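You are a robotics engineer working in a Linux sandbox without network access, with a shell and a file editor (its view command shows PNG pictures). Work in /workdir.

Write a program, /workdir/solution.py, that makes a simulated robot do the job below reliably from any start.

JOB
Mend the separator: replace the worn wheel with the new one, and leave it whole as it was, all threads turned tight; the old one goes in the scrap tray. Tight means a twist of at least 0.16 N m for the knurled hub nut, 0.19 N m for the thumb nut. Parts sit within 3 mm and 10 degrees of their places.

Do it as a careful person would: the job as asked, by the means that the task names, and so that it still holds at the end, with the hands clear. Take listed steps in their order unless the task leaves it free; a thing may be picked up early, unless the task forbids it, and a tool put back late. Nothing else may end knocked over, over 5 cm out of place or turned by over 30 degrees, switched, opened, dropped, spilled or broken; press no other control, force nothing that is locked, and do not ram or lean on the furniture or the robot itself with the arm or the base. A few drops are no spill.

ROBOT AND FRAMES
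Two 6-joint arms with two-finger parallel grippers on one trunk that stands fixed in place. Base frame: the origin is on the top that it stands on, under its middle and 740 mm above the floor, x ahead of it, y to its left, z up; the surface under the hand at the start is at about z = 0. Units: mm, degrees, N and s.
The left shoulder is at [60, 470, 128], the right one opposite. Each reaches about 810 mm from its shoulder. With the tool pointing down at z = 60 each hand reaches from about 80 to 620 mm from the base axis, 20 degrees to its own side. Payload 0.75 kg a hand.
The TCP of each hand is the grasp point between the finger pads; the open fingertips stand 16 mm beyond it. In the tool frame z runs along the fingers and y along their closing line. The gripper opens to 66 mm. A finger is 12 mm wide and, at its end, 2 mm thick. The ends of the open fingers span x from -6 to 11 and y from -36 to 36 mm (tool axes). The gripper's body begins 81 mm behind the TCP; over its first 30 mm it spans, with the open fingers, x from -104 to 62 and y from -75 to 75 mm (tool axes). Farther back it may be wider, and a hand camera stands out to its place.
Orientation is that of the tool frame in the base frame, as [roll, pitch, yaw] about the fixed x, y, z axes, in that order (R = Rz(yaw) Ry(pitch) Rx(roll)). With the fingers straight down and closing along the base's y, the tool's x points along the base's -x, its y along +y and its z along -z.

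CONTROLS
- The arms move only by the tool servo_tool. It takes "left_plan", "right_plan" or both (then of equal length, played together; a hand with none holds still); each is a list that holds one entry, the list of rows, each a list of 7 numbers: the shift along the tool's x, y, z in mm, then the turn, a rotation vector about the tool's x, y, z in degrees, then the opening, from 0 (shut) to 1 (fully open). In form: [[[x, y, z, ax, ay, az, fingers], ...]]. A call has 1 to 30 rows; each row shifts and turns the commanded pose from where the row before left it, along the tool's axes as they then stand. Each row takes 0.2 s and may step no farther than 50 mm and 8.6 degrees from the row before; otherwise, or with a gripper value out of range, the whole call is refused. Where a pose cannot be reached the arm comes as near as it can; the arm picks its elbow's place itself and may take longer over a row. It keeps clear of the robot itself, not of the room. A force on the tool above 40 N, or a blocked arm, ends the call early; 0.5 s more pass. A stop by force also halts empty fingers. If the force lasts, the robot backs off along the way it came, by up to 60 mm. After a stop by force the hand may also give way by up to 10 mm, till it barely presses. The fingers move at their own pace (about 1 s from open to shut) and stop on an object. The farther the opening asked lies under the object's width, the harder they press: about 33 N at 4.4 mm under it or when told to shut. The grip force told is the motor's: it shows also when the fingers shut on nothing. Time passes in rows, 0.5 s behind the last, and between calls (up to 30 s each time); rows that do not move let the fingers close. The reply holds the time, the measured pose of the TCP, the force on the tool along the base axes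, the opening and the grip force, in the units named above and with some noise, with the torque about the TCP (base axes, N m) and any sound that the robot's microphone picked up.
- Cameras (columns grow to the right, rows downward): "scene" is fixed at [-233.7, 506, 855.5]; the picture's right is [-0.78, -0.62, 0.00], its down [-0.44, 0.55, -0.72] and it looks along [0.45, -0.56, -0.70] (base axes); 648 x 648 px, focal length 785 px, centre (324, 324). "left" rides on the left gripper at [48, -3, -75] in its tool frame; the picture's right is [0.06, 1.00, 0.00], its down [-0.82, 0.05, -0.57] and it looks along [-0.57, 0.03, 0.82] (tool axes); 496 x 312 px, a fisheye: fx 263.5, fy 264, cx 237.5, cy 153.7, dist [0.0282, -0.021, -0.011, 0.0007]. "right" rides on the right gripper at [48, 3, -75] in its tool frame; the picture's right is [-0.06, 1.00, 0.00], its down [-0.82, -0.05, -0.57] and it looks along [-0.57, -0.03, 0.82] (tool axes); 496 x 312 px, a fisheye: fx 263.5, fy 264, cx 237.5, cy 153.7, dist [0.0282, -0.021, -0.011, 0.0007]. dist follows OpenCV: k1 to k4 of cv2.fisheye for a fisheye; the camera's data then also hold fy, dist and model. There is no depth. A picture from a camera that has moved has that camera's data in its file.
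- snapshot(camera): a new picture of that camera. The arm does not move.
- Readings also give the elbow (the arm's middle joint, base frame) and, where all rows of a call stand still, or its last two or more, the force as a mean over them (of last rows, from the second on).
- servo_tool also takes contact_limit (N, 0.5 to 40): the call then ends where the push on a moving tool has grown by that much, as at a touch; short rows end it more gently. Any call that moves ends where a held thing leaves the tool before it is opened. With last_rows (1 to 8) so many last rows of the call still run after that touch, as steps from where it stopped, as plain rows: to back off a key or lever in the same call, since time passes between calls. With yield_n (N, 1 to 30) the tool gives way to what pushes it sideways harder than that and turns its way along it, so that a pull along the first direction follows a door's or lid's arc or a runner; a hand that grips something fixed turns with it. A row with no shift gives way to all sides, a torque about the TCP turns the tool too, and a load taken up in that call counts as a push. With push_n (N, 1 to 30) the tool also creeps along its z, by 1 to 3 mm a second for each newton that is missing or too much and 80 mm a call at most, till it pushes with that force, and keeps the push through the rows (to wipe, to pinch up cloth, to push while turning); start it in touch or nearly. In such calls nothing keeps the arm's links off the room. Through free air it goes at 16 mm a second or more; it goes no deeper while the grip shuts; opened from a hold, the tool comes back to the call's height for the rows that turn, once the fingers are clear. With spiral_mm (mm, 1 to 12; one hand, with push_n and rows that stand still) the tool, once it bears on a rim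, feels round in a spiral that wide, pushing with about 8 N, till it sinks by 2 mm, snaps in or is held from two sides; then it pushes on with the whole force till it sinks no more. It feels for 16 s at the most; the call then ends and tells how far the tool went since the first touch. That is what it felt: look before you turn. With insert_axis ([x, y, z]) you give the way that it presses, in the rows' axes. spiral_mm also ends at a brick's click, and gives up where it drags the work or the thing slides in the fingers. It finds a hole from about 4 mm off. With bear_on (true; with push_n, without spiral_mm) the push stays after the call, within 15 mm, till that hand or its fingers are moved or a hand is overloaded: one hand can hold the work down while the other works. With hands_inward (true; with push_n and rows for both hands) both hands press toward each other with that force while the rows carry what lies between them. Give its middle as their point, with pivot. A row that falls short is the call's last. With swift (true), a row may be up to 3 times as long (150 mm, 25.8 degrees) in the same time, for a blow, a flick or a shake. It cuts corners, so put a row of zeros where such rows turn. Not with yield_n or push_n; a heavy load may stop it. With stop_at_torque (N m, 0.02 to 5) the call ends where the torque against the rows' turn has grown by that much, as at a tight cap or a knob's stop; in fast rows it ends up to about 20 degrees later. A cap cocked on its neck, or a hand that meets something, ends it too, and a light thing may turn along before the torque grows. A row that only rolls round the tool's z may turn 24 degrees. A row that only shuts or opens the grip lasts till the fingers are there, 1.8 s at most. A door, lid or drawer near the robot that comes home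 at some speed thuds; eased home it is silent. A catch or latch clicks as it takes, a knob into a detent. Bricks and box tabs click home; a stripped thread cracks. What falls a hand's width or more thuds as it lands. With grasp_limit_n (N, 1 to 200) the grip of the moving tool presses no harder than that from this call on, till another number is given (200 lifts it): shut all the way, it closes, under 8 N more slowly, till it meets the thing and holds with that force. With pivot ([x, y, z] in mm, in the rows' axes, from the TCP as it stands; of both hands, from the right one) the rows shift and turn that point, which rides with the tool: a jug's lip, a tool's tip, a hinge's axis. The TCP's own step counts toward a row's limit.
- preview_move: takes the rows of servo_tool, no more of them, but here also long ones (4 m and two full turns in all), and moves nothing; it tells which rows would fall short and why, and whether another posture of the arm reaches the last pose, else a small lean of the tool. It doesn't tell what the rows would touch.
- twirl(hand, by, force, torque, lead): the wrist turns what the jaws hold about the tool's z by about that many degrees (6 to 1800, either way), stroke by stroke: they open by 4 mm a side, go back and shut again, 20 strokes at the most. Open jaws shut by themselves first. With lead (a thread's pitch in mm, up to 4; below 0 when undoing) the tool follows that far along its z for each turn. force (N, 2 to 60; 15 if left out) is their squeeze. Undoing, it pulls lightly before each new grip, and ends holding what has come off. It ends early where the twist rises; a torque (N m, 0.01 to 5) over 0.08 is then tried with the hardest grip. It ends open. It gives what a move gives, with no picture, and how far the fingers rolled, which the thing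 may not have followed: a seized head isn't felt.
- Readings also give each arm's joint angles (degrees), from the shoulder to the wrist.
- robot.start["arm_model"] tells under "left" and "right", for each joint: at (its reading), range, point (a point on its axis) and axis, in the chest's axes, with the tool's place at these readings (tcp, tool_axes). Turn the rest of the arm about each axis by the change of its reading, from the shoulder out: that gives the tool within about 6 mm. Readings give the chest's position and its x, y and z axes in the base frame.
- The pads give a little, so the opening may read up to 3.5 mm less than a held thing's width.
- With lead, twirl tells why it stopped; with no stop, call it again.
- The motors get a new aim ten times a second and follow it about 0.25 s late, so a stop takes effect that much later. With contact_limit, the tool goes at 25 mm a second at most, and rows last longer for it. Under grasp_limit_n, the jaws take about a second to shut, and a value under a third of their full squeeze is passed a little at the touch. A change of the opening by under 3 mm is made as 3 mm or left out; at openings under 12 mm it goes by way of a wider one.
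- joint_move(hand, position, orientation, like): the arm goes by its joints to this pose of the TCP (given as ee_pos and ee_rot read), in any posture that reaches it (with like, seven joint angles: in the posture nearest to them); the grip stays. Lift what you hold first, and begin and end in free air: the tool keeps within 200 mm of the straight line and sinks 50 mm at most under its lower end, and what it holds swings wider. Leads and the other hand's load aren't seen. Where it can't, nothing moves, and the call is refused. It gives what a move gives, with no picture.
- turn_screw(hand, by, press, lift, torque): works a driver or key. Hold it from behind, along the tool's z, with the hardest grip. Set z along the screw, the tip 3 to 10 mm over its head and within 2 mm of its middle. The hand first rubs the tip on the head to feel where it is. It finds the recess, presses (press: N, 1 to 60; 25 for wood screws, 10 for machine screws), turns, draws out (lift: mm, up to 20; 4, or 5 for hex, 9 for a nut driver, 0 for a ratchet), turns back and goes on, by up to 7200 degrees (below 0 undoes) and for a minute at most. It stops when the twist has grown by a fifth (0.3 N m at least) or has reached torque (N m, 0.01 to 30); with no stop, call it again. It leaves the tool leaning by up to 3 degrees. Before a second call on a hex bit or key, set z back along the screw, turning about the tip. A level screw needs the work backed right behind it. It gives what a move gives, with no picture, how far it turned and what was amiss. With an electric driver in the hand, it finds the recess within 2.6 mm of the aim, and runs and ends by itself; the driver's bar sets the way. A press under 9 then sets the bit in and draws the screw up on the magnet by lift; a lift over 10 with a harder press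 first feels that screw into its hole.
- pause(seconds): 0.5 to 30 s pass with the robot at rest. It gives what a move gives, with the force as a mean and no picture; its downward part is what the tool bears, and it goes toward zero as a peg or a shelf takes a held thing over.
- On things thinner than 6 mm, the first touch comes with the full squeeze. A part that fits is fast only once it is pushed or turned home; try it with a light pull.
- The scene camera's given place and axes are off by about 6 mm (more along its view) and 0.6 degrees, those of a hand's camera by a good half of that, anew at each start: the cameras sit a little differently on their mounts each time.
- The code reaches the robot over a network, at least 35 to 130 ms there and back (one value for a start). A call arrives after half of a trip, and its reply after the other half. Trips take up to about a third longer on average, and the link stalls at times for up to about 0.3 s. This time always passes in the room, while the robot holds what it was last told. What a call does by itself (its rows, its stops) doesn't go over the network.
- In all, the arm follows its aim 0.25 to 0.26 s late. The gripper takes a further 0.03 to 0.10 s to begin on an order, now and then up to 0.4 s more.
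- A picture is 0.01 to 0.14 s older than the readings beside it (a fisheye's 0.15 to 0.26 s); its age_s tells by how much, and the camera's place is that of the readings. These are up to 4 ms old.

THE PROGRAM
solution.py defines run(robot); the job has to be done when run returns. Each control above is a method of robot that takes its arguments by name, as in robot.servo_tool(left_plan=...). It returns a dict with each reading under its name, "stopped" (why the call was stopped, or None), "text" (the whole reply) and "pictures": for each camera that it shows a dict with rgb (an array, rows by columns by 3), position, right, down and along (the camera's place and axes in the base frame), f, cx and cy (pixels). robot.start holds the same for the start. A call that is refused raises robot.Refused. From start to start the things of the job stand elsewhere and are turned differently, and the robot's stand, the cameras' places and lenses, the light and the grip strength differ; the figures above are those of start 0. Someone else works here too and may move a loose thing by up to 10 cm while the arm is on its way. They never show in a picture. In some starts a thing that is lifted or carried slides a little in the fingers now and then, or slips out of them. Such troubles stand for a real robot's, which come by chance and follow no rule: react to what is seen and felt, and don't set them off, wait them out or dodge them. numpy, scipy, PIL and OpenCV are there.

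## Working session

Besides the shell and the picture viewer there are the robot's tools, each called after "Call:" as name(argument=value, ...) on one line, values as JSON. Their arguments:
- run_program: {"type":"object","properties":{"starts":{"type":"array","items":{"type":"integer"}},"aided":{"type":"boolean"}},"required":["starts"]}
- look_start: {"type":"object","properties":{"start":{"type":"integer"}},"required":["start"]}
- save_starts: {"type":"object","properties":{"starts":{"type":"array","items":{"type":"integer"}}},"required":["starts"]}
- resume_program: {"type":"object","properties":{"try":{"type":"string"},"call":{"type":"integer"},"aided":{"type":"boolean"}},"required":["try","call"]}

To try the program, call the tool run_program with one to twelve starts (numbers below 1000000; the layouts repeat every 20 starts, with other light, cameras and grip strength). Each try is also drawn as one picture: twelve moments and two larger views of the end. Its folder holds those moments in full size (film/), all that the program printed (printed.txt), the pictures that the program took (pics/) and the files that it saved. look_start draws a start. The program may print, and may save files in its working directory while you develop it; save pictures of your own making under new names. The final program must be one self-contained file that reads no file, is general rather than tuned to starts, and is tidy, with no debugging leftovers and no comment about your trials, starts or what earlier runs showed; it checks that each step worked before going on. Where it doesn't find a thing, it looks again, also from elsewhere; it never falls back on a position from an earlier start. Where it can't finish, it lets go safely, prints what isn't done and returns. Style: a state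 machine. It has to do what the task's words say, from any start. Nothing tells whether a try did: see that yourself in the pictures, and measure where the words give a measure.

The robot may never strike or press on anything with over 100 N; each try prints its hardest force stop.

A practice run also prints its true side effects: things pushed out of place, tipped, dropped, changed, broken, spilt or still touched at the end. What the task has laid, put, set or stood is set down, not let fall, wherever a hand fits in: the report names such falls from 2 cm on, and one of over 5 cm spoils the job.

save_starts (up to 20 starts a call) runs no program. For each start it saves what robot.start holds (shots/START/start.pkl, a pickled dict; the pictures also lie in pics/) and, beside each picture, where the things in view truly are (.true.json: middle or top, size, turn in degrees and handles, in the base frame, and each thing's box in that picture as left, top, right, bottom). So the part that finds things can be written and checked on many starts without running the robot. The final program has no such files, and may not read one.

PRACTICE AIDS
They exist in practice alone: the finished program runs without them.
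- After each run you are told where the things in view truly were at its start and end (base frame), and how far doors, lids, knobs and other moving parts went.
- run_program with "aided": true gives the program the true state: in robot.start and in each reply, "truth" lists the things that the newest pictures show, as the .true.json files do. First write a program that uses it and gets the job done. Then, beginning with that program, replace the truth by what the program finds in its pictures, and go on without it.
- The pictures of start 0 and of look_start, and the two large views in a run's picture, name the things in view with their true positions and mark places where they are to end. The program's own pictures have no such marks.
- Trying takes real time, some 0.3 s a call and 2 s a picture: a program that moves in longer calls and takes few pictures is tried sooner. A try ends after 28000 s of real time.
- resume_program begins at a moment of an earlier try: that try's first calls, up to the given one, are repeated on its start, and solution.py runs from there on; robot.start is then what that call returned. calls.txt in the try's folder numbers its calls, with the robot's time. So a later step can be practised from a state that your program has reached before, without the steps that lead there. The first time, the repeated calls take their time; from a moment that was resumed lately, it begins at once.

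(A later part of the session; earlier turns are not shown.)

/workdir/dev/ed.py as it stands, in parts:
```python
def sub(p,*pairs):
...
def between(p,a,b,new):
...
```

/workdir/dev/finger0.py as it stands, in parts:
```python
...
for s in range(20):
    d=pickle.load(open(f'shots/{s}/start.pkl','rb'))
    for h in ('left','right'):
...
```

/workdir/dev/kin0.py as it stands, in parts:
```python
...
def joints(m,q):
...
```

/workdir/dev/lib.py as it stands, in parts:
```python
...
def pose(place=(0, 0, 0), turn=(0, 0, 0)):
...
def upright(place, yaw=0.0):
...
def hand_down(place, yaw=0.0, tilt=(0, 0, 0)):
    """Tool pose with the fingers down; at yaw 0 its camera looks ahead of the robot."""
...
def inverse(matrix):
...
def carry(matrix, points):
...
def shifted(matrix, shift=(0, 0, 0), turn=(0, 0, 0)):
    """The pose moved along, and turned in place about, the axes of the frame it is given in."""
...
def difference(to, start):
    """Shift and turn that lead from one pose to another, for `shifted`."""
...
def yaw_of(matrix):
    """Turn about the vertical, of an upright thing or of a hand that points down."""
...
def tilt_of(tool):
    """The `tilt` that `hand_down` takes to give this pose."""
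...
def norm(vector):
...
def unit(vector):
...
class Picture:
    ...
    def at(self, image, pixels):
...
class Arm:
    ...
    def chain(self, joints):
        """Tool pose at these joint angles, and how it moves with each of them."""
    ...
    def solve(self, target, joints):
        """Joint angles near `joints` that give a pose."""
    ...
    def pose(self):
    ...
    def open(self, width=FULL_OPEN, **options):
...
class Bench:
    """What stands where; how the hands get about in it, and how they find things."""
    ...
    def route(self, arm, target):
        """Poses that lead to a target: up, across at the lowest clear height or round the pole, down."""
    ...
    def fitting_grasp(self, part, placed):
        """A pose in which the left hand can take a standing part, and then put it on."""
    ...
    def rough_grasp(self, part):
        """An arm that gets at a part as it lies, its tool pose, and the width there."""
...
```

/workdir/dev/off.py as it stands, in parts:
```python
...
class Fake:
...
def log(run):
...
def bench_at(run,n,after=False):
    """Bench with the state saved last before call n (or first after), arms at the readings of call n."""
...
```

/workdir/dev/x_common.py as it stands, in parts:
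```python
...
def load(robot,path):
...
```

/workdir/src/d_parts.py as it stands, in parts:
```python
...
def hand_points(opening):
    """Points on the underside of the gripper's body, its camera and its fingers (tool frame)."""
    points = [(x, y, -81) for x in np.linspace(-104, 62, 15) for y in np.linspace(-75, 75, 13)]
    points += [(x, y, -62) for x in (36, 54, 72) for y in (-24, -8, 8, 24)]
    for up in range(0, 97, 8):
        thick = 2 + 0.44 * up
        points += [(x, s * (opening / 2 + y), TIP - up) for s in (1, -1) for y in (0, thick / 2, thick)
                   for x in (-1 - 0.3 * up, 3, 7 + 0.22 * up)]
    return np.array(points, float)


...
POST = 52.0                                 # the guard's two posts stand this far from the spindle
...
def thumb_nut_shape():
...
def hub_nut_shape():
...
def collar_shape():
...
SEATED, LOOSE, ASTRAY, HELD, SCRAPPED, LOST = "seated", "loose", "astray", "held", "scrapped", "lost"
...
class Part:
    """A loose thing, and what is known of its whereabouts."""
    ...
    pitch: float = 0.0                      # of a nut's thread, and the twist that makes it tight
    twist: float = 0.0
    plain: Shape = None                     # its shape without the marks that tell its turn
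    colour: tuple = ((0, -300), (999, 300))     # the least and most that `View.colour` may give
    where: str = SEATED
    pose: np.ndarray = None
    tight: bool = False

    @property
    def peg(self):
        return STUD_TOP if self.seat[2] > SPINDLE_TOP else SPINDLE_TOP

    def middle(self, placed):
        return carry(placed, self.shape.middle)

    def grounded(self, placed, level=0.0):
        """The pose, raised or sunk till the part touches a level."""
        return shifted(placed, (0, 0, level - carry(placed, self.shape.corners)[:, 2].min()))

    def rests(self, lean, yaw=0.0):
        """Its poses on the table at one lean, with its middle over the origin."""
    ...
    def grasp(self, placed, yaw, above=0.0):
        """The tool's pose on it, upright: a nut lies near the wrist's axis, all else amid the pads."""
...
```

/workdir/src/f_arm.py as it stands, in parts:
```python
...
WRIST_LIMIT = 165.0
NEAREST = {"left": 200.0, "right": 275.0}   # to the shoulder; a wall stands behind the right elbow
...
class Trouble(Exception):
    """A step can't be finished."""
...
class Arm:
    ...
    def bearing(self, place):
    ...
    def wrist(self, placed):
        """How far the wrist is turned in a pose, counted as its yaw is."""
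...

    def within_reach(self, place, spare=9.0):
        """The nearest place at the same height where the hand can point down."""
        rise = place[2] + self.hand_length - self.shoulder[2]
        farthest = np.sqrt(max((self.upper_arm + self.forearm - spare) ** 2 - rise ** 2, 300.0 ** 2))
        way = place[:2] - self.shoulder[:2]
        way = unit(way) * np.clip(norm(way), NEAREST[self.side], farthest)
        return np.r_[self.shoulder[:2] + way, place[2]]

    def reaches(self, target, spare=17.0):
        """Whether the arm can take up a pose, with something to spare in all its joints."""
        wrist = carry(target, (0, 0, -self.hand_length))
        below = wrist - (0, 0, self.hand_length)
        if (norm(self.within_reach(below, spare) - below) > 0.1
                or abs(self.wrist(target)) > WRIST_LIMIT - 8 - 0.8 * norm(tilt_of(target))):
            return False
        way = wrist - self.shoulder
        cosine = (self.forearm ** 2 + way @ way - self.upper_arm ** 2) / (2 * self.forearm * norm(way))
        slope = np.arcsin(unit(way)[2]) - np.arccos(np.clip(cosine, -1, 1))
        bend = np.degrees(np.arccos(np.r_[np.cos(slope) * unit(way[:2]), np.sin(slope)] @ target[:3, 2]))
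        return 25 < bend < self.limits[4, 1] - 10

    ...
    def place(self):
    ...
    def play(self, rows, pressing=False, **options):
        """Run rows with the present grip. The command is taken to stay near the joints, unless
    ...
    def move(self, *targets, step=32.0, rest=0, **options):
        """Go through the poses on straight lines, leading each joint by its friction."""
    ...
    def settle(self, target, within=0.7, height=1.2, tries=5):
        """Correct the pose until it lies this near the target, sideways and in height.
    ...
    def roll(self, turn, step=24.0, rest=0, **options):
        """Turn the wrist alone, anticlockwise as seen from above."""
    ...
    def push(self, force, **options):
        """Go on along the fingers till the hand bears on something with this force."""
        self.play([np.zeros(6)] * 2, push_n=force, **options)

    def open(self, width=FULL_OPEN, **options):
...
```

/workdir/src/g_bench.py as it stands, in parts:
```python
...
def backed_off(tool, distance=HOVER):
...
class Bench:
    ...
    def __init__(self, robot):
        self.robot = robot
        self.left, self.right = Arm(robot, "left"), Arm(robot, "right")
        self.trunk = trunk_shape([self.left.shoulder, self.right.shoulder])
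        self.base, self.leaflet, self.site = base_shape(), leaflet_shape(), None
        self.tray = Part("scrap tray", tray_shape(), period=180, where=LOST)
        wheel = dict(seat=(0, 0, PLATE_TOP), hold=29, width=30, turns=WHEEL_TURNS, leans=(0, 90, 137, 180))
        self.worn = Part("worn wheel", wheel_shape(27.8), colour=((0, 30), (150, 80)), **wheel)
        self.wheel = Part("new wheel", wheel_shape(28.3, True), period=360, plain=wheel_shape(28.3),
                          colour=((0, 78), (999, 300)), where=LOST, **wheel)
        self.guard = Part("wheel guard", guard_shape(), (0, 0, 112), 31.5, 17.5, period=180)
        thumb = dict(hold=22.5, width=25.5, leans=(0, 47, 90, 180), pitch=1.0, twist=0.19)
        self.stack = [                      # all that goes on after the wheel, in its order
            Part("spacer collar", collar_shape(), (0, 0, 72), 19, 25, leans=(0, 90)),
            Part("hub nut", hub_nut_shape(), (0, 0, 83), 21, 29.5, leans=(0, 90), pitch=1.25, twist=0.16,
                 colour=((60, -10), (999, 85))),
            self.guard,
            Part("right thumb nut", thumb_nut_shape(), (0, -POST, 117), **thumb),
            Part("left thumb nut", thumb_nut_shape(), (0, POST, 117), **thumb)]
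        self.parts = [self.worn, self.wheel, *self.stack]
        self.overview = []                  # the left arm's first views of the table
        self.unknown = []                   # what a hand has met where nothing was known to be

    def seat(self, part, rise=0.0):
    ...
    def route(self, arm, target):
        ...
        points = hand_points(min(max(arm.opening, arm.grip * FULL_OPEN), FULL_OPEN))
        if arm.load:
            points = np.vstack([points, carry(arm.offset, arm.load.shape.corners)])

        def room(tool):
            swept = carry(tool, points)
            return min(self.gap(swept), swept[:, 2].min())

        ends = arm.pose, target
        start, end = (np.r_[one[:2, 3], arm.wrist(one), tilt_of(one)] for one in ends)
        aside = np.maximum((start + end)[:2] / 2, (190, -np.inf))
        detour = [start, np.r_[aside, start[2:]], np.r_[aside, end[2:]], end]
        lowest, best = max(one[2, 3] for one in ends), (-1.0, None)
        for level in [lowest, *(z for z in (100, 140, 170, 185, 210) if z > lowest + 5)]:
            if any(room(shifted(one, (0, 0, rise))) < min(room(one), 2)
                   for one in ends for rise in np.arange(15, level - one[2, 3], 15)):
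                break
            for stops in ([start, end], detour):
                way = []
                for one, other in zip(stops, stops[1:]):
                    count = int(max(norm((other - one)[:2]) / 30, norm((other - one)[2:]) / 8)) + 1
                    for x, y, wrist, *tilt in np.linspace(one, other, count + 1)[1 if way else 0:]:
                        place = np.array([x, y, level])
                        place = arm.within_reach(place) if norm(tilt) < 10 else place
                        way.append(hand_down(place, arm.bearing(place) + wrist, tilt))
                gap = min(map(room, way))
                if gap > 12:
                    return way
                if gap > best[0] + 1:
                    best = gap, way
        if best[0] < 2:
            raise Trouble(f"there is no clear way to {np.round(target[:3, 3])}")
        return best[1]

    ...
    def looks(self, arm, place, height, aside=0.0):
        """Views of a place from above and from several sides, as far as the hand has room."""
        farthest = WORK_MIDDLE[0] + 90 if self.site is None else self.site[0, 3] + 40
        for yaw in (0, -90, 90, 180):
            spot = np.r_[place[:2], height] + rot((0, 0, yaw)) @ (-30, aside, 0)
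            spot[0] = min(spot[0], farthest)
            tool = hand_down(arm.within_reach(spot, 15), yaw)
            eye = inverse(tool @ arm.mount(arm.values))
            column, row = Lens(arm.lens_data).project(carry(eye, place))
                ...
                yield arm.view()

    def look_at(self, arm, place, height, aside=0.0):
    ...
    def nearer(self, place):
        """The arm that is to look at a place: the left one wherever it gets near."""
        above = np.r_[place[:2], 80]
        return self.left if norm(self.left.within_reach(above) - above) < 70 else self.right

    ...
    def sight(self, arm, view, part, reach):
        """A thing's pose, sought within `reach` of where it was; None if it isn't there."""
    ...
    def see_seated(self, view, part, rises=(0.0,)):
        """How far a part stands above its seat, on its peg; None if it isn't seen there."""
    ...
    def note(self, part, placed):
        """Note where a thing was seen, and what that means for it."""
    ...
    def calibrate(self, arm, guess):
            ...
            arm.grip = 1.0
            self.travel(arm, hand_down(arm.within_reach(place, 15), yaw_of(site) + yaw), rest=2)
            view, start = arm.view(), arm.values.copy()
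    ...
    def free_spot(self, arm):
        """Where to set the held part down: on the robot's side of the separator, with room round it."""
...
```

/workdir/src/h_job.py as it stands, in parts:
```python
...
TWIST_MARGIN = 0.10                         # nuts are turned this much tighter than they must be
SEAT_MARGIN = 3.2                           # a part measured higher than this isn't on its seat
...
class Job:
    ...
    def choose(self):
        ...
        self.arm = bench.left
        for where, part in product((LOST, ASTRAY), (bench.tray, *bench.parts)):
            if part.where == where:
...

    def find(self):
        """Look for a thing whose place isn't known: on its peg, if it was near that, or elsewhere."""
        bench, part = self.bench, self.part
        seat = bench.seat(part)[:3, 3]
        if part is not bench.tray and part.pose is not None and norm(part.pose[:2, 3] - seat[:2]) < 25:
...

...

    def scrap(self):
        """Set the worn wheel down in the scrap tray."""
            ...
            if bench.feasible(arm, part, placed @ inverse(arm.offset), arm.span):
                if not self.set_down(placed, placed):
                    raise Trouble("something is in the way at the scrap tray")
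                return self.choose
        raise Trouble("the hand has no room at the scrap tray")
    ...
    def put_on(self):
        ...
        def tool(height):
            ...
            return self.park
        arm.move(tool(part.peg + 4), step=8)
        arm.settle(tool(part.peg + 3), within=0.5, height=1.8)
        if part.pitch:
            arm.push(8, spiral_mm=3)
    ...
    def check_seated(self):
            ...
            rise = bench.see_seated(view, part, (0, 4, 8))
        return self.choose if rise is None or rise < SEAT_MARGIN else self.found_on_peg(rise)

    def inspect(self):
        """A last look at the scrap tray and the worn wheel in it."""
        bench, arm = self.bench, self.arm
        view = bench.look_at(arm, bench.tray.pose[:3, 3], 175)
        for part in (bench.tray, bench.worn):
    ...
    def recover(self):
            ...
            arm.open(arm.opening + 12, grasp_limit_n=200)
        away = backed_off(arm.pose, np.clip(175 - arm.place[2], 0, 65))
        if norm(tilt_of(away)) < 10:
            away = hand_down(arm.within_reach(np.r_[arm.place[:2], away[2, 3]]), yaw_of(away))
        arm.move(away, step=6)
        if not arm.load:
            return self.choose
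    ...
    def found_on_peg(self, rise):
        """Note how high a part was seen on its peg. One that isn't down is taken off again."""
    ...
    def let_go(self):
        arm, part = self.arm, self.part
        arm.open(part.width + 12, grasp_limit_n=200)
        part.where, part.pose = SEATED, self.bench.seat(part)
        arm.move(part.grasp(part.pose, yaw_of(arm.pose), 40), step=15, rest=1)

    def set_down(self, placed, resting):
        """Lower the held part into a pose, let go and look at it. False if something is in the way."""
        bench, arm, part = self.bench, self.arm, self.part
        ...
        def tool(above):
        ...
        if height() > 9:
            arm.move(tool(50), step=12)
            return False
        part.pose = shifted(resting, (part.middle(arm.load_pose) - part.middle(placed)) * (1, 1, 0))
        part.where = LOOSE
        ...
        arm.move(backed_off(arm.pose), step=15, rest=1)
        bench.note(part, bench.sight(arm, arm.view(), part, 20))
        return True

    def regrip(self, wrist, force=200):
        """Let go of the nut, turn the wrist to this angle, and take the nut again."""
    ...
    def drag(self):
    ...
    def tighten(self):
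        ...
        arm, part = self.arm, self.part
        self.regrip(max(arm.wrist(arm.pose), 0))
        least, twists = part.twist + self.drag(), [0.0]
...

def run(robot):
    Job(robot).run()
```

```bash
cd /workdir; cat > /tmp/t10.py <<'EOF'
from off import *
import re
# sequences of the settle before insertion, where it ended badly
for s in (6,2,16,3,1):
    run=f'012_start{s}'; t=open(f'runs/{run}/printed.txt').read(); L=log(run)
    for m in re.finditer(r'== put_on \[(.*?)\] call (\d+).*\n   grip \[(\d+)\].*\n   settle \[(\d+)\] err \[(.*?)\]',t):
        g,n=int(m[3]),int(m[4]); err=np.array(m[5].split(','),float)
        if norm(err[:2])<1.2: continue
        b=bench_at(run,n); arm=b.left; end=arm.pose; target=shifted(end,-err[:3],-err[3:]); q=arm.solve(target,arm.joints)
        print(run,m[1],g,n)
        for k in range(g+1,n+1):
            before=bench_at(run,k-1).left.joints; a=bench_at(run,k).left; rows=np.array(L[k][1]['left_plan'][0])
            T=a.chain(before)[0]; C=T.copy()
            for r in rows: C=C@pose(r[:3],r[3:6])
            dq=np.linalg.solve(a.chain(before)[1],difference(C,T))
            print('   ',k,'err',difference(a.pose,target)[:3].round(1),'dq cmd',dq.round(2),'moved',(a.joints-before).round(2),'left',(q-a.joints).round(2))
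EOF
dev/py /tmp/t10.py | head -48
```

```text
012_start6 new wheel 234 240
    235 err [ 1.3 -2.5  1. ] dq cmd [-0.06  0.95  2.03 -0.27 -1.92 -0.44] moved [-0.05  1.    0.82 -0.09 -1.81  0.02] left [-0.04 -0.42  0.9  -0.02 -0.24 -0.11]
    236 err [-0.8  2.3 -2.4] dq cmd [ 0.   -0.    0.21 -0.11  0.91 -0.05] moved [-0.1   0.19  0.36 -0.06  1.03 -0.03] left [ 0.06 -0.61  0.53  0.04 -1.27 -0.08]
    237 err [-1.2  0.3 -2. ] dq cmd [-0.   -0.01 -1.18  0.55 -0.1  -0.19] moved [ 0.01  0.11 -0.25  0.4  -0.11 -0.12] left [ 0.05 -0.71  0.78 -0.36 -1.16  0.04]
    238 err [-0.2  0.6  0.8] dq cmd [-0.    0.   -0.41 -0.37  0.57 -0.03] moved [-0.03  0.02 -0.57 -0.21  0.59  0.02] left [ 0.08 -0.73  1.36 -0.16 -1.74  0.02]
    239 err [ 1.1  0.5 -1.5] dq cmd [ 0.   -0.01  0.86  0.05 -0.36 -0.14] moved [-0.04 -0.03  0.48 -0.19 -0.79 -0.08] left [ 0.13 -0.7   0.88  0.04 -0.96  0.09]
    240 err [-2.1  1.1 -1.5] dq cmd [ 0.   -0.01 -0.72  0.47  0.36 -0.07] moved [ 0.03  0.04 -0.04  0.58  0.7  -0.05] left [ 0.09 -0.74  0.91 -0.55 -1.66  0.15]
012_start2 new wheel 245 251
    246 err [ 3.  -1.   2.4] dq cmd [ 0.57  1.55 -0.1  -0.44 -0.8  -0.98] moved [ 0.17  1.67 -0.61 -0.31 -0.59 -1.27] left [ 0.29 -0.07  0.6  -0.18  0.02  0.28]
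    247 err [-0.7 -1.8  0.8] dq cmd [ 0.   -0.01  0.89  0.94  0.3  -0.33] moved [ 0.02  0.08  0.19  0.95  0.17 -0.46] left [ 0.27 -0.16  0.41 -1.13 -0.16  0.74]
    248 err [-1.2 -0.5 -0.8] dq cmd [ 0.   -0.    0.18 -0.44  0.13  0.48] moved [-0.01  0.17  0.04 -0.07  0.34 -0.01] left [ 0.28 -0.33  0.37 -1.06 -0.49  0.74]
    249 err [1.2 0.6 0.4] dq cmd [-0.   -0.01 -0.99 -0.35  0.33  0.43] moved [ 0.01  0.12 -0.45 -0.78  0.42  0.46] left [ 0.26 -0.45  0.82 -0.28 -0.91  0.29]
    250 err [ 0.7 -0.2 -0.2] dq cmd [-0.   -0.01  0.58  0.39 -0.09 -0.01] moved [ 0.01  0.02  0.1   0.21 -0.22  0.01] left [ 0.25 -0.46  0.73 -0.49 -0.69  0.28]
    251 err [-1.4  0.6 -0.3] dq cmd [ 0.   -0.   -0.04  0.15  0.37 -0.01] moved [ 0.01 -0.02  0.05  0.35  0.45  0.06] left [ 0.24 -0.45  0.67 -0.84 -1.14  0.22]
012_start16 right thumb nut 428 434
    429 err [-1.1 -0.1 -6.3] dq cmd [-0.34  0.84  4.57 -0.08 -3.7   0.25] moved [-0.05  0.37  4.93  0.04 -4.35  0.25] left [-0.09 -0.23 -0.83 -0.1   0.78 -0.12]
    430 err [-1.1 -0.3 -6.2] dq cmd [-0.   -0.02 -1.17 -0.3   1.21  0.04] moved [ 0.08  0.5  -0.83 -0.18  0.9   0.01] left [-0.16 -0.72 -0.01  0.08 -0.12 -0.13]
    431 err [-1.   0.3 -3.8] dq cmd [-0.   -0.02 -1.16 -0.32  1.22  0.18] moved [ 0.02  0.25 -0.88 -0.13  1.1   0.04] left [-0.18 -0.97  0.87  0.21 -1.22 -0.17]
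    432 err [3.4 3.3 0.3] dq cmd [-0.   -0.01 -0.72 -0.23  0.58  0.08] moved [-0.36 -0.   -0.77 -0.6   1.13  0.25] left [ 0.19 -0.97  1.64  0.81 -2.34 -0.42]
    433 err [1.5 0.6 2.7] dq cmd [ 0.   -0.01  0.04  1.27 -0.54 -0.86] moved [-0.01  0.04 -0.54  0.83  0.04 -0.36] left [ 0.2  -1.01  2.18 -0.02 -2.38 -0.06]
    434 err [ 0.  -2.3  2.6] dq cmd [-0.   -0.01  0.8   0.46 -0.54 -0.2 ] moved [ 0.04 -0.01  0.04  0.61 -0.67 -0.29] left [ 0.16 -0.99  2.13 -0.63 -1.72  0.23]
012_start3 spacer collar 253 259
    254 err [ 1.6 -2.8  5.1] dq cmd [ 0.7   0.43  2.87 -0.89 -2.85  0.84] moved [ 0.41  0.67  1.09 -0.87 -2.23  1.18] left [-0.02 -0.22  1.35 -0.   -0.7  -0.3 ]
    255 err [-0.4  0.1 -2.1] dq cmd [ 0.   -0.01  1.01 -0.06 -0.26 -0.44] moved [ 0.02 -0.01  1.41 -0.04 -0.68 -0.14] left [-0.04 -0.21 -0.05  0.03 -0.01 -0.16]
    256 err [-0.7  1.8 -2.2] dq cmd [-0.   -0.01 -0.84 -0.06  0.41 -0.12] moved [ 0.02  0.02 -0.02 -0.22  0.46 -0.09] left [-0.05 -0.23 -0.03  0.26 -0.48 -0.07]
    257 err [-0.8  0.2 -0.3] dq cmd [-0.   -0.   -0.43  0.32  0.01 -0.  ] moved [-0.02  0.   -0.36  0.32  0.1  -0.36] left [-0.03 -0.23  0.34 -0.06 -0.58  0.29]
    258 err [ 0.5 -1.5 -0.2] dq cmd [-0.   -0.   -0.06 -0.28 -0.34  0.45] moved [-0.    0.04 -0.08 -0.02 -0.52  0.01] left [-0.03 -0.28  0.42 -0.04 -0.05  0.28]
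    259 err [ 1.3 -0.6 -0.3] dq cmd [ 0.   -0.   -0.04 -0.11  0.49  0.31] moved [ 0.03  0.    0.01 -0.4   0.08  0.59] left [-0.06 -0.28  0.41  0.36 -0.13 -0.31]
012_start3 right thumb nut 361 367
    362 err [ 1.  -1.6 -2.7] dq cmd [-0.13 -2.6   6.07  0.04 -4.13  0.07] moved [-0.15 -0.53  3.23  0.1  -2.91  0.07] left [ 0.04 -1.32  1.9  -0.09 -1.09 -0.05]
    363 err [-0.1  0.4 -2.4] dq cmd [ 0.   -0.02 -1.32 -0.    1.29 -0.44] moved [-0.03  0.08 -0.18  0.07  0.82 -0.05] left [ 0.07 -1.4   2.08 -0.16 -1.91 -0.  ]
    364 err [ 0.7 -0.1  5.3] dq cmd [ 0.   -0.01 -0.48  0.03  0.26 -0.02] moved [-0.05  0.13 -1.75  0.03  1.09 -0.1 ] left [ 0.13 -1.53  3.83 -0.18 -3.    0.09]
    365 err [ 1.2 -1.   1.8] dq cmd [ 0.   -0.03  1.08  0.37 -0.66  0.48] moved [-0.03 -0.18  1.02  0.1  -1.07  0.13] left [ 0.16 -1.35  2.81 -0.28 -1.93 -0.04]
    366 err [-1.2  0.9 -2. ] dq cmd [-0.    0.    0.35  0.15  0.16 -0.49] moved [-0.04 -0.07  0.87  0.43  0.14 -0.44] left [ 0.2  -1.28  1.93 -0.71 -2.06  0.4 ]
    367 err [ 1.4 -1.3 -0.7] dq cmd [-0.   -0.01 -0.73 -0.25 -0.44  0.43] moved [-0.03 -0.37  0.41 -0.23 -1.28  0.14] left [ 0.23 -0.91  1.53 -0.48 -0.79  0.26]
012_start1 hub nut 307 313
    308 err [ 1.1 -0.7 -1.8] dq cmd [-0.13  0.43  2.82 -0.21 -2.68  0.08] moved [-0.25  0.85  1.53 -0.   -2.36  0.08] left [ 0.12 -0.57  0.6  -0.15 -0.36  0.04]
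    309 err [-0.9  0.7  0.9] dq cmd [-0.   -0.01 -1.19  0.52  1.14 -0.65] moved [ 0.04  0.05 -0.59  0.16  1.41 -0.01] left [ 0.08 -0.63  1.2  -0.32 -1.77  0.05]
    310 err [ 0.6 -0.4  1. ] dq cmd [-0.   -0.01  0.73 -0.44 -0.54 -0.08] moved [-0.07 -0.06  0.08 -0.02 -0.61 -0.17] left [ 0.16 -0.56  1.11 -0.3  -1.16  0.21]
    311 err [ 0.6 -0.2  0.1] dq cmd [ 0.   -0.    0.19  0.45 -0.05 -0.02] moved [-0.04  0.05  0.08  0.07 -0.05 -0.04] left [ 0.19 -0.62  1.03 -0.36 -1.11  0.25]
    312 err [-0.5  1.3 -2.1] dq cmd [-0.   -0.    0.01  0.12  0.4  -0.04] moved [ 0.02  0.01  0.4  -0.01  0.02  0.01] left [ 0.18 -0.63  0.63 -0.36 -1.13  0.24]
    313 err [-1.   1.  -0.5] dq cmd [ 0.   -0.01 -0.86  0.08  0.1  -0.04] moved [-0.01 -0.02 -0.27  0.19  0.34 -0.03] left [ 0.19 -0.61  0.9  -0.55 -1.48  0.27]
```

```bash
cd /workdir; cat > /tmp/e4.py <<'EOF'
from ed import *
sub('src/c_shape.py',('''    """Points on the underside of the gripper's body, its camera and its fingers (tool frame)."""
    points = [(x, y, -81) for x in np.linspace(-104, 62, 15) for y in np.linspace(-75, 75, 13)]
''','''    """Points on the gripper's body, its camera and its fingers (tool frame)."""
    points = [(x, y, z) for x in np.linspace(-104, 62, 15) for y in np.linspace(-75, 75, 13)
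              for z in (-81, -93, -105, -119) if z == -81 or x in (-104, 62) or abs(y) == 75]
'''))
between('src/f_arm.py','    def within_reach(','        way = wrist - self.shoulder','''    def within_reach(self, tool, spare=9.0):
        """The pose, moved level to the nearest place where the arm can take it up."""
        way = carry(tool, (0, 0, -self.hand_length)) - self.shoulder
        farthest = np.sqrt(max((self.upper_arm + self.forearm - spare) ** 2 - way[2] ** 2, 300.0 ** 2))
        reach = np.clip(norm(way[:2]), NEAREST[self.side], farthest)
        return shifted(tool, np.r_[unit(way[:2]) * reach - way[:2], 0])

    def reaches(self, target, spare=17.0):
        """Whether the arm can take up a pose, with something to spare in all its joints."""
        if (norm(self.within_reach(target, spare)[:3, 3] - target[:3, 3]) > 0.1
                or abs(self.wrist(target)) > WRIST_LIMIT - 8 - 0.8 * norm(tilt_of(target))):
            return False
''')
sub('src/f_arm.py',('        way = wrist - self.shoulder\n','        way = carry(target, (0, 0, -self.hand_length)) - self.shoulder\n'),
('''        """Go on along the fingers till the hand bears on something with this force."""
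        self.play([np.zeros(6)] * 2, push_n=force, **options)
''','''        """Go on along the fingers till the hand bears on something with this force; then ease off."""
        self.play([np.zeros(6)] * (2 if options else 14), push_n=force, **options)
        if not self.stopped:                # a stop at a touch takes all strain out of the command
            self.play([(0, 0, 1.5, 0, 0, 0)] * 4, contact_limit=1.0)
'''))
between('src/g_bench.py','''        ends = arm.pose, target
''','''                gap = min(map(room, way))''','''        def at(stop, level):
            x, y, wrist, *tilt = stop
            return arm.within_reach(hand_down((x, y, level), arm.bearing((x, y)) + wrist, tilt))

        def climbs(tool, stop, level):
            rise = at(stop, level)[:3, 3] - tool[:3, 3]
            least = min(room(tool), 2)
            return all(room(shifted(tool, unit(rise) * far)) >= least for far in np.arange(15, norm(rise), 15))

        start, end = (np.r_[one[:2, 3], arm.wrist(one), tilt_of(one)] for one in (arm.pose, target))
        aside = np.maximum((start + end)[:2] / 2, (190, -np.inf))
        detour = [start, np.r_[aside, start[2:]], np.r_[aside, end[2:]], end]
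        lowest, best = max(arm.place[2], target[2, 3]), (-1.0, None)
        for level in [lowest, *(z for z in (100, 140, 170, 185, 210) if z > lowest + 5)]:
            if not (climbs(arm.pose, start, level) and climbs(target, end, level)):
                break
            for stops in ([start, end], detour):
                way = [at(start, level)]
                for one, other in zip(stops, stops[1:]):
                    count = int(max(norm((other - one)[:2]) / 30, norm((other - one)[2:]) / 8)) + 1
                    way += [at(stop, level) for stop in np.linspace(one, other, count + 1)[1:]]
''')
sub('src/g_bench.py',('tool = hand_down(arm.within_reach(spot, 15), yaw)','tool = arm.within_reach(hand_down(spot, yaw), 15)'),
('''        above = np.r_[place[:2], 80]
        return self.left if norm(self.left.within_reach(above) - above) < 70 else self.right''',
'''        nearest = self.left.within_reach(hand_down((*place[:2], 80)))
        return self.left if norm(nearest[:2, 3] - place[:2]) < 70 else self.right'''),
('hand_down(arm.within_reach(place, 15), yaw_of(site) + yaw)','arm.within_reach(hand_down(place, yaw_of(site) + yaw), 15)'))
between('src/h_job.py','''        for where, part in product((LOST, ASTRAY)''','    def find(self):','''        clamped = [bench.guard for nut in bench.thumb_nuts if nut.where == SEATED]
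        for where, part in product((LOST, ASTRAY), (bench.tray, *bench.parts)):
            if part.where == where and (where == LOST or part not in clamped):
                self.part = part
                return self.find if where == LOST else self.fetch
        due = [part for part in (bench.wheel, *bench.stack) if not part.done]
        above = [part for part in bench.parts if due and part.where == SEATED
                 and (part is bench.worn or part.seat[2] > due[0].seat[2])]
        if above:
            self.part = above[-1]
            return self.unscrew if self.part.pitch else self.lift_off
        if bench.worn.where != SCRAPPED:
            self.part = bench.worn
            return self.fetch
        if not due:
            return self.inspect
        self.part = due[0]
        return self.screw_down if self.part.where == SEATED else self.fetch

''')
between('src/h_job.py','''        bench, part = self.bench, self.part
        placed, resting = bench.free_spot''','    def scrap(self):','''        placed, resting = self.bench.free_spot(self.arm)
        try:
            self.set_down(placed, resting)
        except Trouble:
            if self.arm.load:
                self.bench.unknown.append((self.part.shape, resting))
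            raise
        return self.choose

''')
sub('src/h_job.py',('''                if not self.set_down(placed, placed):
                    raise Trouble("something is in the way at the scrap tray")
''','''                self.set_down(placed, placed)
'''),
('''let go and look at it. False if something is in the way."""''','''let go, and look at it."""'''),
('''            arm.move(tool(50), step=12)
            return False
''','''            raise Trouble(f"something is in the way of the {part.name} at {np.round(placed[:2, 3])}")
'''),
('''        bench.note(part, bench.sight(arm, arm.view(), part, 20))
        return True
''','''        bench.note(part, bench.sight(arm, arm.view(), part, 20))
'''),
('''        arm.move(tool(part.peg + 4), step=8)
        arm.settle(tool(part.peg + 3), within=0.5, height=1.8)
''','''        arm.move(tool(part.peg + 5), step=8)
        arm.settle(tool(part.peg + 4), within=0.8, height=2.8)
'''),
('''        return self.choose if rise is None or rise < SEAT_MARGIN else self.found_on_peg(rise)
''','''        if rise is None:
            part.where, part.tight = LOST, False
            raise Trouble(f"the {part.name} isn't seen on its seat")
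        return self.choose if rise < SEAT_MARGIN else self.found_on_peg(rise)
'''),
('''        """A last look at the scrap tray and the worn wheel in it."""
        bench, arm = self.bench, self.arm
''','''        """A last look at the guard with its nuts, and at the worn wheel in the tray."""
        bench, arm = self.bench, self.arm
        view = bench.look_at(arm, bench.guard.pose[:3, 3], 195)
        for part in (bench.guard, *bench.thumb_nuts):
            if bench.see_seated(view, part) is None:
                part.where, part.tight = LOST, False
                raise Trouble(f"the {part.name} isn't seen on its seat")
'''),
('''        away = backed_off(arm.pose, np.clip(175 - arm.place[2], 0, 65))
        if norm(tilt_of(away)) < 10:
            away = hand_down(arm.within_reach(np.r_[arm.place[:2], away[2, 3]]), yaw_of(away))
        arm.move(away, step=6)
''','''        arm.move(arm.within_reach(backed_off(arm.pose, np.clip(175 - arm.place[2], 0, 65))), step=6)
'''),
('''        arm.open(part.width + 12, grasp_limit_n=200)
        part.where, part.pose = SEATED, self.bench.seat(part)
        arm.move(part.grasp(part.pose, yaw_of(arm.pose), 40), step=15, rest=1)
''','''        arm.open(part.width + 16, grasp_limit_n=200)
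        part.where, part.pose = SEATED, self.bench.seat(part)
        arm.settle(part.grasp(part.pose, yaw_of(arm.pose)), within=3, height=8)
        arm.move(part.grasp(part.pose, yaw_of(arm.pose), 40), step=15, rest=1)
'''))
between('src/h_job.py','''        self.regrip(max(arm.wrist(arm.pose), 0))''','''

def run(robot)''','''        self.regrip(max(arm.wrist(arm.pose), 45))
        least, twists = part.twist + self.drag(), [0.0]
        while arm.wrist(arm.pose) > 10 - WRIST_LIMIT and sum(twist > least for twist in twists) < 25:
            arm.roll(-np.clip((least + TWIST_MARGIN - twists[-1]) / 0.04, 2, 7), step=3.5, rest=3)
            twists.append(arm.moment[2])
            if np.mean(twists[-2:]) > least + TWIST_MARGIN:
                return True
        return np.mean(sorted(twists)[-10:]) > least + TWIST_MARGIN / 2
''')
sub('src/d_parts.py',('''    def middle(self, placed):''','''    @property
    def done(self):
        return self.where == SEATED and (self.tight or not self.pitch)

    def middle(self, placed):'''))
between('src/g_bench.py','''        self.stack = [''','''        self.parts = ''','''        self.thumb_nuts = [Part(f"{side} thumb nut", thumb_nut_shape(), (0, y, 117), **thumb)
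                           for side, y in (("right", -POST), ("left", POST))]
        collar = Part("spacer collar", collar_shape(), (0, 0, 72), 19, 25, leans=(0, 90))
        hub_nut = Part("hub nut", hub_nut_shape(), (0, 0, 83), 21, 29.5, leans=(0, 90), pitch=1.25,
                       twist=0.16, colour=((60, -10), (999, 85)))
        self.stack = [collar, hub_nut, self.guard, *self.thumb_nuts]    # all that follows the wheel
''')
EOF
dev/py /tmp/e4.py; python3 dev/build.py lib; grep -n "within_reach" src/*.py | cut -c1-150; dev/py /tmp/t1.py
```

```text
src/f_arm.py:99:    def within_reach(self, place, spare=9.0):
src/f_arm.py:111:        if (norm(self.within_reach(below, spare) - below) > 0.1
src/g_bench.py:111:                        place = arm.within_reach(place) if norm(tilt) < 10 else place
src/g_bench.py:145:            tool = hand_down(arm.within_reach(spot, 15), yaw)
src/g_bench.py:162:        return self.left if norm(self.left.within_reach(above) - above) < 70 else self.right
src/g_bench.py:328:            self.travel(arm, hand_down(arm.within_reach(place, 15), yaw_of(site) + yaw), rest=2)
src/h_job.py:266:            away = hand_down(arm.within_reach(np.r_[arm.place[:2], away[2, 3]]), yaw_of(away))
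0 loose | [-100.   40.] y-180 l | [-100.  100.] y-180 l | [-180.   60.] y-0 l | [-100.  160.] y-0 l | [-40. 140.] y90 l ok 6 4.1s
1 loose | [-100.   40.] y-180 l | [-100.  100.] y-180 l | [-180.   80.] y-0 l | [-120.  -20.] y-90 l | [-40. 140.] y90 l ok 6 5.1s
2 loose | [-100.   40.] y-180 l | [-100.  100.] y-180 l | [-180.   80.] y-0 l | [-100.  160.] y-0 l | [-40. 140.] y90 l ok 6 4.9s
3 loose | [-100.   40.] y-180 l | [-100.  100.] y-180 l | [-160.  160.] y-45 l | [-120.  -60.] y-90 l | [-40. 140.] y90 l ok 6 5.3s
4 astray right yaw 49 tilt [0. 0. 0.] w 30 -> [210.  60.   0.] y-45 loose | [-100.   80.] y-180 l | [-40. 140.] y90 l | [-160.  140.] y-45 l | [-120.  -80.] y-45 l | [-200.   20.] y-0 l ok 6 6.5s
5 astray right yaw -59 tilt [0. 0. 0.] w 30 -> [110.  80.   0.] y-10 loose | [-100.  100.] y-180 l | [-40. 140.] y90 l | [-160.  160.] y-45 l | [-100. -100.] y-45 l | [ -40. -140.] y-90 l ok 6 4.6s
6 astray left yaw -175 tilt [0. 0. 0.] w 30 -> [210. 100.   0.] y-105 loose | [-100.  120.] y-135 l | [-40. 140.] y90 l | [-160.  -60.] y-135 l | [-160.  120.] y-0 l | [-100.  180.] y-0 l ok 6 5.8s
7 loose | [-100.   20.] y-180 l | [-40. 140.] y90 l | [-180.  -20.] y45 l | [-100.  160.] y-0 l | [-100. -100.] y-45 l ok 6 4.5s
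8 astray right yaw -89 tilt [0. 0. 0.] w 30 -> [210.  80.   0.] y-88 loose | [-100.  100.] y-180 l | [-40. 140.] y90 l | [-160.  -80.] y-135 l | [-160.  100.] y-0 l | [-100.  160.] y-0 l ok 6 6.1s
9 astray right yaw 68 tilt [0. 0. 0.] w 30 -> [210.  80.   0.] y-125 loose | [-100.  100.] y-180 l | [-40. 140.] y90 l | [-160.  -80.] y-135 l | [-160.  100.] y-0 l | [-100.  160.] y-0 l ok 6 5.8s
10 astray right yaw 36 tilt [0. 0. 0.] w 30 -> [210.  80.   0.] y124 loose | [-100.  100.] y-180 l | [-40. 140.] y90 l | [-160.  -80.] y-135 l | [-160.  100.] y-0 l | [-100.  160.] y-0 l ok 6 5.6s
11 astray right yaw 106 tilt [0. 0. 0.] w 30 -> [210.  60.   0.] y37 loose | [-100.   80.] y-180 l | [-40. 140.] y90 l | [-160.  140.] y-45 l | [-120.  -80.] y-45 l | [-200.   20.] y-0 l ok 6 6.1s
12 astray right yaw 13 tilt [0. 0. 0.] w 30 -> [210.  60.   0.] y-29 loose | [-100.   80.] y-180 l | [-40. 140.] y90 l | [-160.  140.] y-45 l | [-120.  -80.] y-45 l | [-200.   20.] y-0 l ok 6 5.3s
13 astray right yaw -88 tilt [-0. 20.  0.] w 30 -> [140.  40.   0.] y72 loose | [-100.   40.] y-180 l | [-100.  100.] y-180 l | [-180.  120.] y-0 l | [-100.  160.] y-0 l | [-40. 140.] y90 l ok 6 6.2s
14 astray right yaw 13 tilt [0. 0. 0.] w 30 -> [210.  80.   0.] y118 loose | [-100.  100.] y-180 l | [-40. 140.] y90 l | [-160.  -80.] y-135 l | [-160.  100.] y-0 l | [-100.  160.] y-0 l ok 6 5.4s
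15 astray left yaw 63 tilt [ 0. 20.  0.] w 30 -> [130. 160.   0.] y-173 loose | [-140.   40.] y135 l | [-40. 140.] y90 l | [-160.  180.] y-45 l | [-100. -100.] y-45 l | [ -40. -140.] y-90 l ok 6 6.7s
16 astray left yaw -95 tilt [ 0.  0. -0.] w 30 -> [110. 100.   0.] y126 loose | [-80. 120.] y135 l | [-140.  120.] y-45 l | [ -80. -140.] y-135 l | [-100.  180.] y-0 l | [  0. 140.] y90 l ok 6 4.7s
17 astray right yaw 35 tilt [0. 0. 0.] w 30 -> [210.  60.   0.] y74 loose | [-100.   80.] y-180 l | [-40. 140.] y90 l | [-160.  140.] y-45 l | [-120.  -80.] y-45 l | [-200.   20.] y-0 l ok 6 3.8s
18 loose | [-100.   60.] y-180 l | [-100.  120.] y-135 l | [-100. -120.] y-135 l | [-160.  100.] y-0 l | [-40. 140.] y90 l ok 6 4.6s
19 astray right yaw 93 tilt [0. 0. 0.] w 30 -> [210.  80.   0.] y-179 loose | [-100.  100.] y-180 l | [-40. 140.] y90 l | [-160.  -80.] y-135 l | [-160.  100.] y-0 l | [-100.  160.] y-0 l ok 6 5.8sTraceback (most recent call last):
  File "/tmp/e4.py", line 2, in <module>
    sub('src/c_shape.py',('''    """Points on the underside of the gripper's body, its camera and its fingers (tool frame)."""
    ~~~^^^^^^^^^^^^^^^^^^^^^^^^^^^^^^^^^^^^^^^^^^^^^^^^^^^^^^^^^^^^^^^^^^^^^^^^^^^^^^^^^^^^^^^^^^^^^^^^^^^^^^^^^^^^^^^^^^^^^^^
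        points = [(x, y, -81) for x in np.linspace(-104, 62, 15) for y in np.linspace(-75, 75, 13)]
        ^^^^^^^^^^^^^^^^^^^^^^^^^^^^^^^^^^^^^^^^^^^^^^^^^^^^^^^^^^^^^^^^^^^^^^^^^^^^^^^^^^^^^^^^^^^
    ...<2 lines>...
                  for z in (-81, -93, -105, -119) if z == -81 or x in (-104, 62) or abs(y) == 75]
                  ^^^^^^^^^^^^^^^^^^^^^^^^^^^^^^^^^^^^^^^^^^^^^^^^^^^^^^^^^^^^^^^^^^^^^^^^^^^^^^^
    '''))
    ^^^^^
  File "/workdir/dev/ed.py", line 4, in sub
    assert s.count(a)==1,(p,a,s.count(a)); s=s.replace(a,b)
           ^^^^^^^^^^^^^
AssertionError: ('/workdir/src/c_shape.py', '    """Points on the underside of the gripper\'s body, its camera and its fingers (tool frame)."""\n    points = [(x, y, -81) for x in np.linspace(-104, 62, 15) for y in np.linspace(-75, 75, 13)]\n', 0)
```

```bash
cd /workdir; grep -n "def hand_points" src/*.py; sed -i "s#sub('src/c_shape.py'#sub('src/d_parts.py'#" /tmp/e4.py; dev/py /tmp/e4.py && python3 dev/build.py lib && cat > /tmp/t1.py <<'EOF'
from off import *
import time
W={0:(160,-38,-178),1:(105,2,92),2:(147,7,-55),3:(163,59,120),4:(315,-177,-176),5:(263,-109,111),6:(219,29,80),7:(199,147,-30),8:(277,-82,-87),9:(204,-112,33),10:(333,-132,-110),11:(379,-141,-127),12:(286,-115,164),13:(377,-129,119),14:(283,-118,-139),15:(243,193,-20),16:(156,-88,31),17:(337,-144,-71),18:(174,68,54),19:(366,-135,4)}
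def put(arm,T):
    q=arm.joints
    for sh in np.linspace(0,1,9)[1:]:
        pass
    arm.joints=arm.solve(T,q)
def walk(b,arm,T):
    for one in [*b.route(arm,T),T]:
        here=arm.pose; d=difference(one,here)
        for sh in (.25,.5,.75,1): arm.joints=arm.solve(shifted(here,sh*d[:3],sh*d[3:]),arm.joints)
        assert ((arm.joints>arm.limits[:,0])&(arm.joints<arm.limits[:,1])).all(),('limit',arm.joints)
def carry_to(b,arm,p,tool,width):
    arm.opening=width+12; arm.grip=0; walk(b,arm,backed_off(tool)); walk(b,arm,tool)
    arm.load=p; arm.offset=inverse(tool)@p.pose; p.where=HELD; arm.opening=arm.span=width-2
    arm.joints=arm.solve(backed_off(tool,32),arm.joints)
    pl,rest=b.free_spot(arm); T=pl@inverse(arm.offset); walk(b,arm,shifted(T,(0,0,22))); arm.load=None; arm.joints=arm.solve(backed_off(T),arm.joints); b.note(p,rest); return rest
for s,(x,y,yaw) in W.items():
    if len(sys.argv)>1 and str(s) not in sys.argv[1:]: continue
    X=230 if s in(5,15,16) else 280 if s in (0,13) else 330
    b=Bench(Fake(pickle.load(open(f'shots/{s}/start.pkl','rb'))))
    b.site=upright((X,60,0)); b.tray.pose=upright((X+10,320,0)); b.tray.where=LOOSE
    for p in b.parts:
        if p.where==SEATED: p.pose=b.seat(p)
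    t0=time.process_time()
    b.note(b.wheel,upright((x,y,0),yaw+90))
    msg=f'{s} {b.wheel.where}'
    try:
        if b.wheel.where==ASTRAY:
            arm,tool,width=b.rough_grasp(b.wheel); msg+=f' {arm.side[0]} t{tilt_of(tool)[1]:.0f}'
            rest=carry_to(b,arm,b.wheel,tool,width); msg+=f'->{(rest[:2,3]-(X,60)).astype(int)}{b.wheel.where[0]}'
            walk(b,arm,hand_down((arm.shoulder[0] + 240, 0.93 * arm.shoulder[1], 270)))
        arm=b.left
        for p in b.stack[::-1]:
            rest=carry_to(b,arm,p,p.grasp(p.pose,0),p.width); msg+=f' {(rest[:2,3]-(X,60)).round().astype(int)}{p.where[0]}'
        b.worn.where=SCRAPPED; b.worn.pose=upright((X+10,320,4))
        for p in (b.wheel,*b.stack):
            tool=b.fitting_grasp(p,p.pose); arm.opening=p.width+16; walk(b,arm,backed_off(tool)); arm.joints=arm.solve(backed_off(tool,32),arm.joints)
            arm.load=p; arm.offset=inverse(tool)@p.pose; p.where=HELD; arm.opening=p.width; seat=b.seat(p)
            yw=0 if p.period else (arm.bearing(seat[:3,3])+WRIST_LIMIT if p.pitch else 0)-yaw_of(arm.pose)+yaw_of(arm.load_pose)
            walk(b,arm,upright((*seat[:2,3],p.peg+18),yw)@inverse(arm.offset)); arm.load=None; p.where=SEATED; p.pose=seat
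        msg+=' ok'
    except (Trouble,AssertionError,TypeError) as e: msg+=' TROUBLE '+p.name+' '+str(e)
    print(msg,f'{time.process_time()-t0:.0f}s',flush=True)
EOF
dev/py /tmp/t1.py
```

```text
src/d_parts.py:23:def hand_points(opening):
0 loose [-120   40]l [-100  100]l [-200   80]l [-120  -20]l [-40 140]l ok 20s
1 loose [-120   40]l [-120  -20]l [-140  120]l [-180   40]l [  0 140]l ok 17s
2 loose [-120   40]l [-120  100]l [-200   80]l [-60 140]l [  0 140]l ok 22s
3 loose [-120   60]l [-100  120]l [-100 -120]l [-160  120]l [-40 140]l ok 22s
4 astray r t0->[-120    0]l [-120   80]l [-80 140]l [-200  100]l [-120  -80]l [  0 140]l ok 25s
5 astray r t0->[-120   20]l [-100  100]l [-160   80]l [-160  180]l [-100 -100]l [-40 140]l ok 25s
6 astray l t0->[-120   40]l [-100  120]l [-120  -40]l [-220   40]l [-100 -100]l [-40 140]l ok 25s
7 loose [-120    0]l [-80 140]l [-160  -80]l [-200   40]l [  0 140]l ok 22s
8 astray r t0->[-120   20]l [-120  100]l [-120  -60]l [-200  120]l [-60 140]l [  0 140]l ok 30s
9 astray r t0->[-120   20]l [-120  100]l [-120  -60]l [-200  120]l [-60 140]l [  0 140]l ok 22s
10 astray r t0->[-120   20]l [-120  100]l [-120  -60]l [-200  120]l [-60 140]l [  0 140]l ok 22s
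11 astray r t0->[-120    0]l [-120   80]l [-80 140]l [-200  100]l [-120  -80]l [  0 140]l ok 18s
12 astray r t0->[-120    0]l [-120   80]l [-80 140]l [-200  100]l [-120  -80]l [  0 140]l ok 20s
13 astray r t20->[-140  -19]l TROUBLE left thumb nut ('limit', array([ 88.42,  35.52,  30.88, -17.99, 126.3 , -55.72])) 5s
14 astray r t0->[-120   20]l [-120  100]l [-120  -60]l [-200  120]l [-60 140]l [  0 140]l ok 22s
15 astray l t20->[-100  100]l [-140   40]l [-100 -100]l [-160  180]l [ -40 -140]l [-40 140]l ok 25s
16 astray l t0->[-120   40]l [-100  120]l [-160  100]l [ -80 -140]l [-100  180]l [-40 140]l ok 18s
17 astray r t0->[-120    0]l [-120   80]l [-80 140]l [-200  100]l [-120  -80]l [  0 140]l ok 21s
18 loose [-120   80]l [-80 140]l [-100 -120]l [-140  140]l [  0 140]l ok 20s
19 astray r t0->[-120   20]l [-120  100]l [-120  -60]l [-200  120]l [-60 140]l [  0 140]l ok 23s
```

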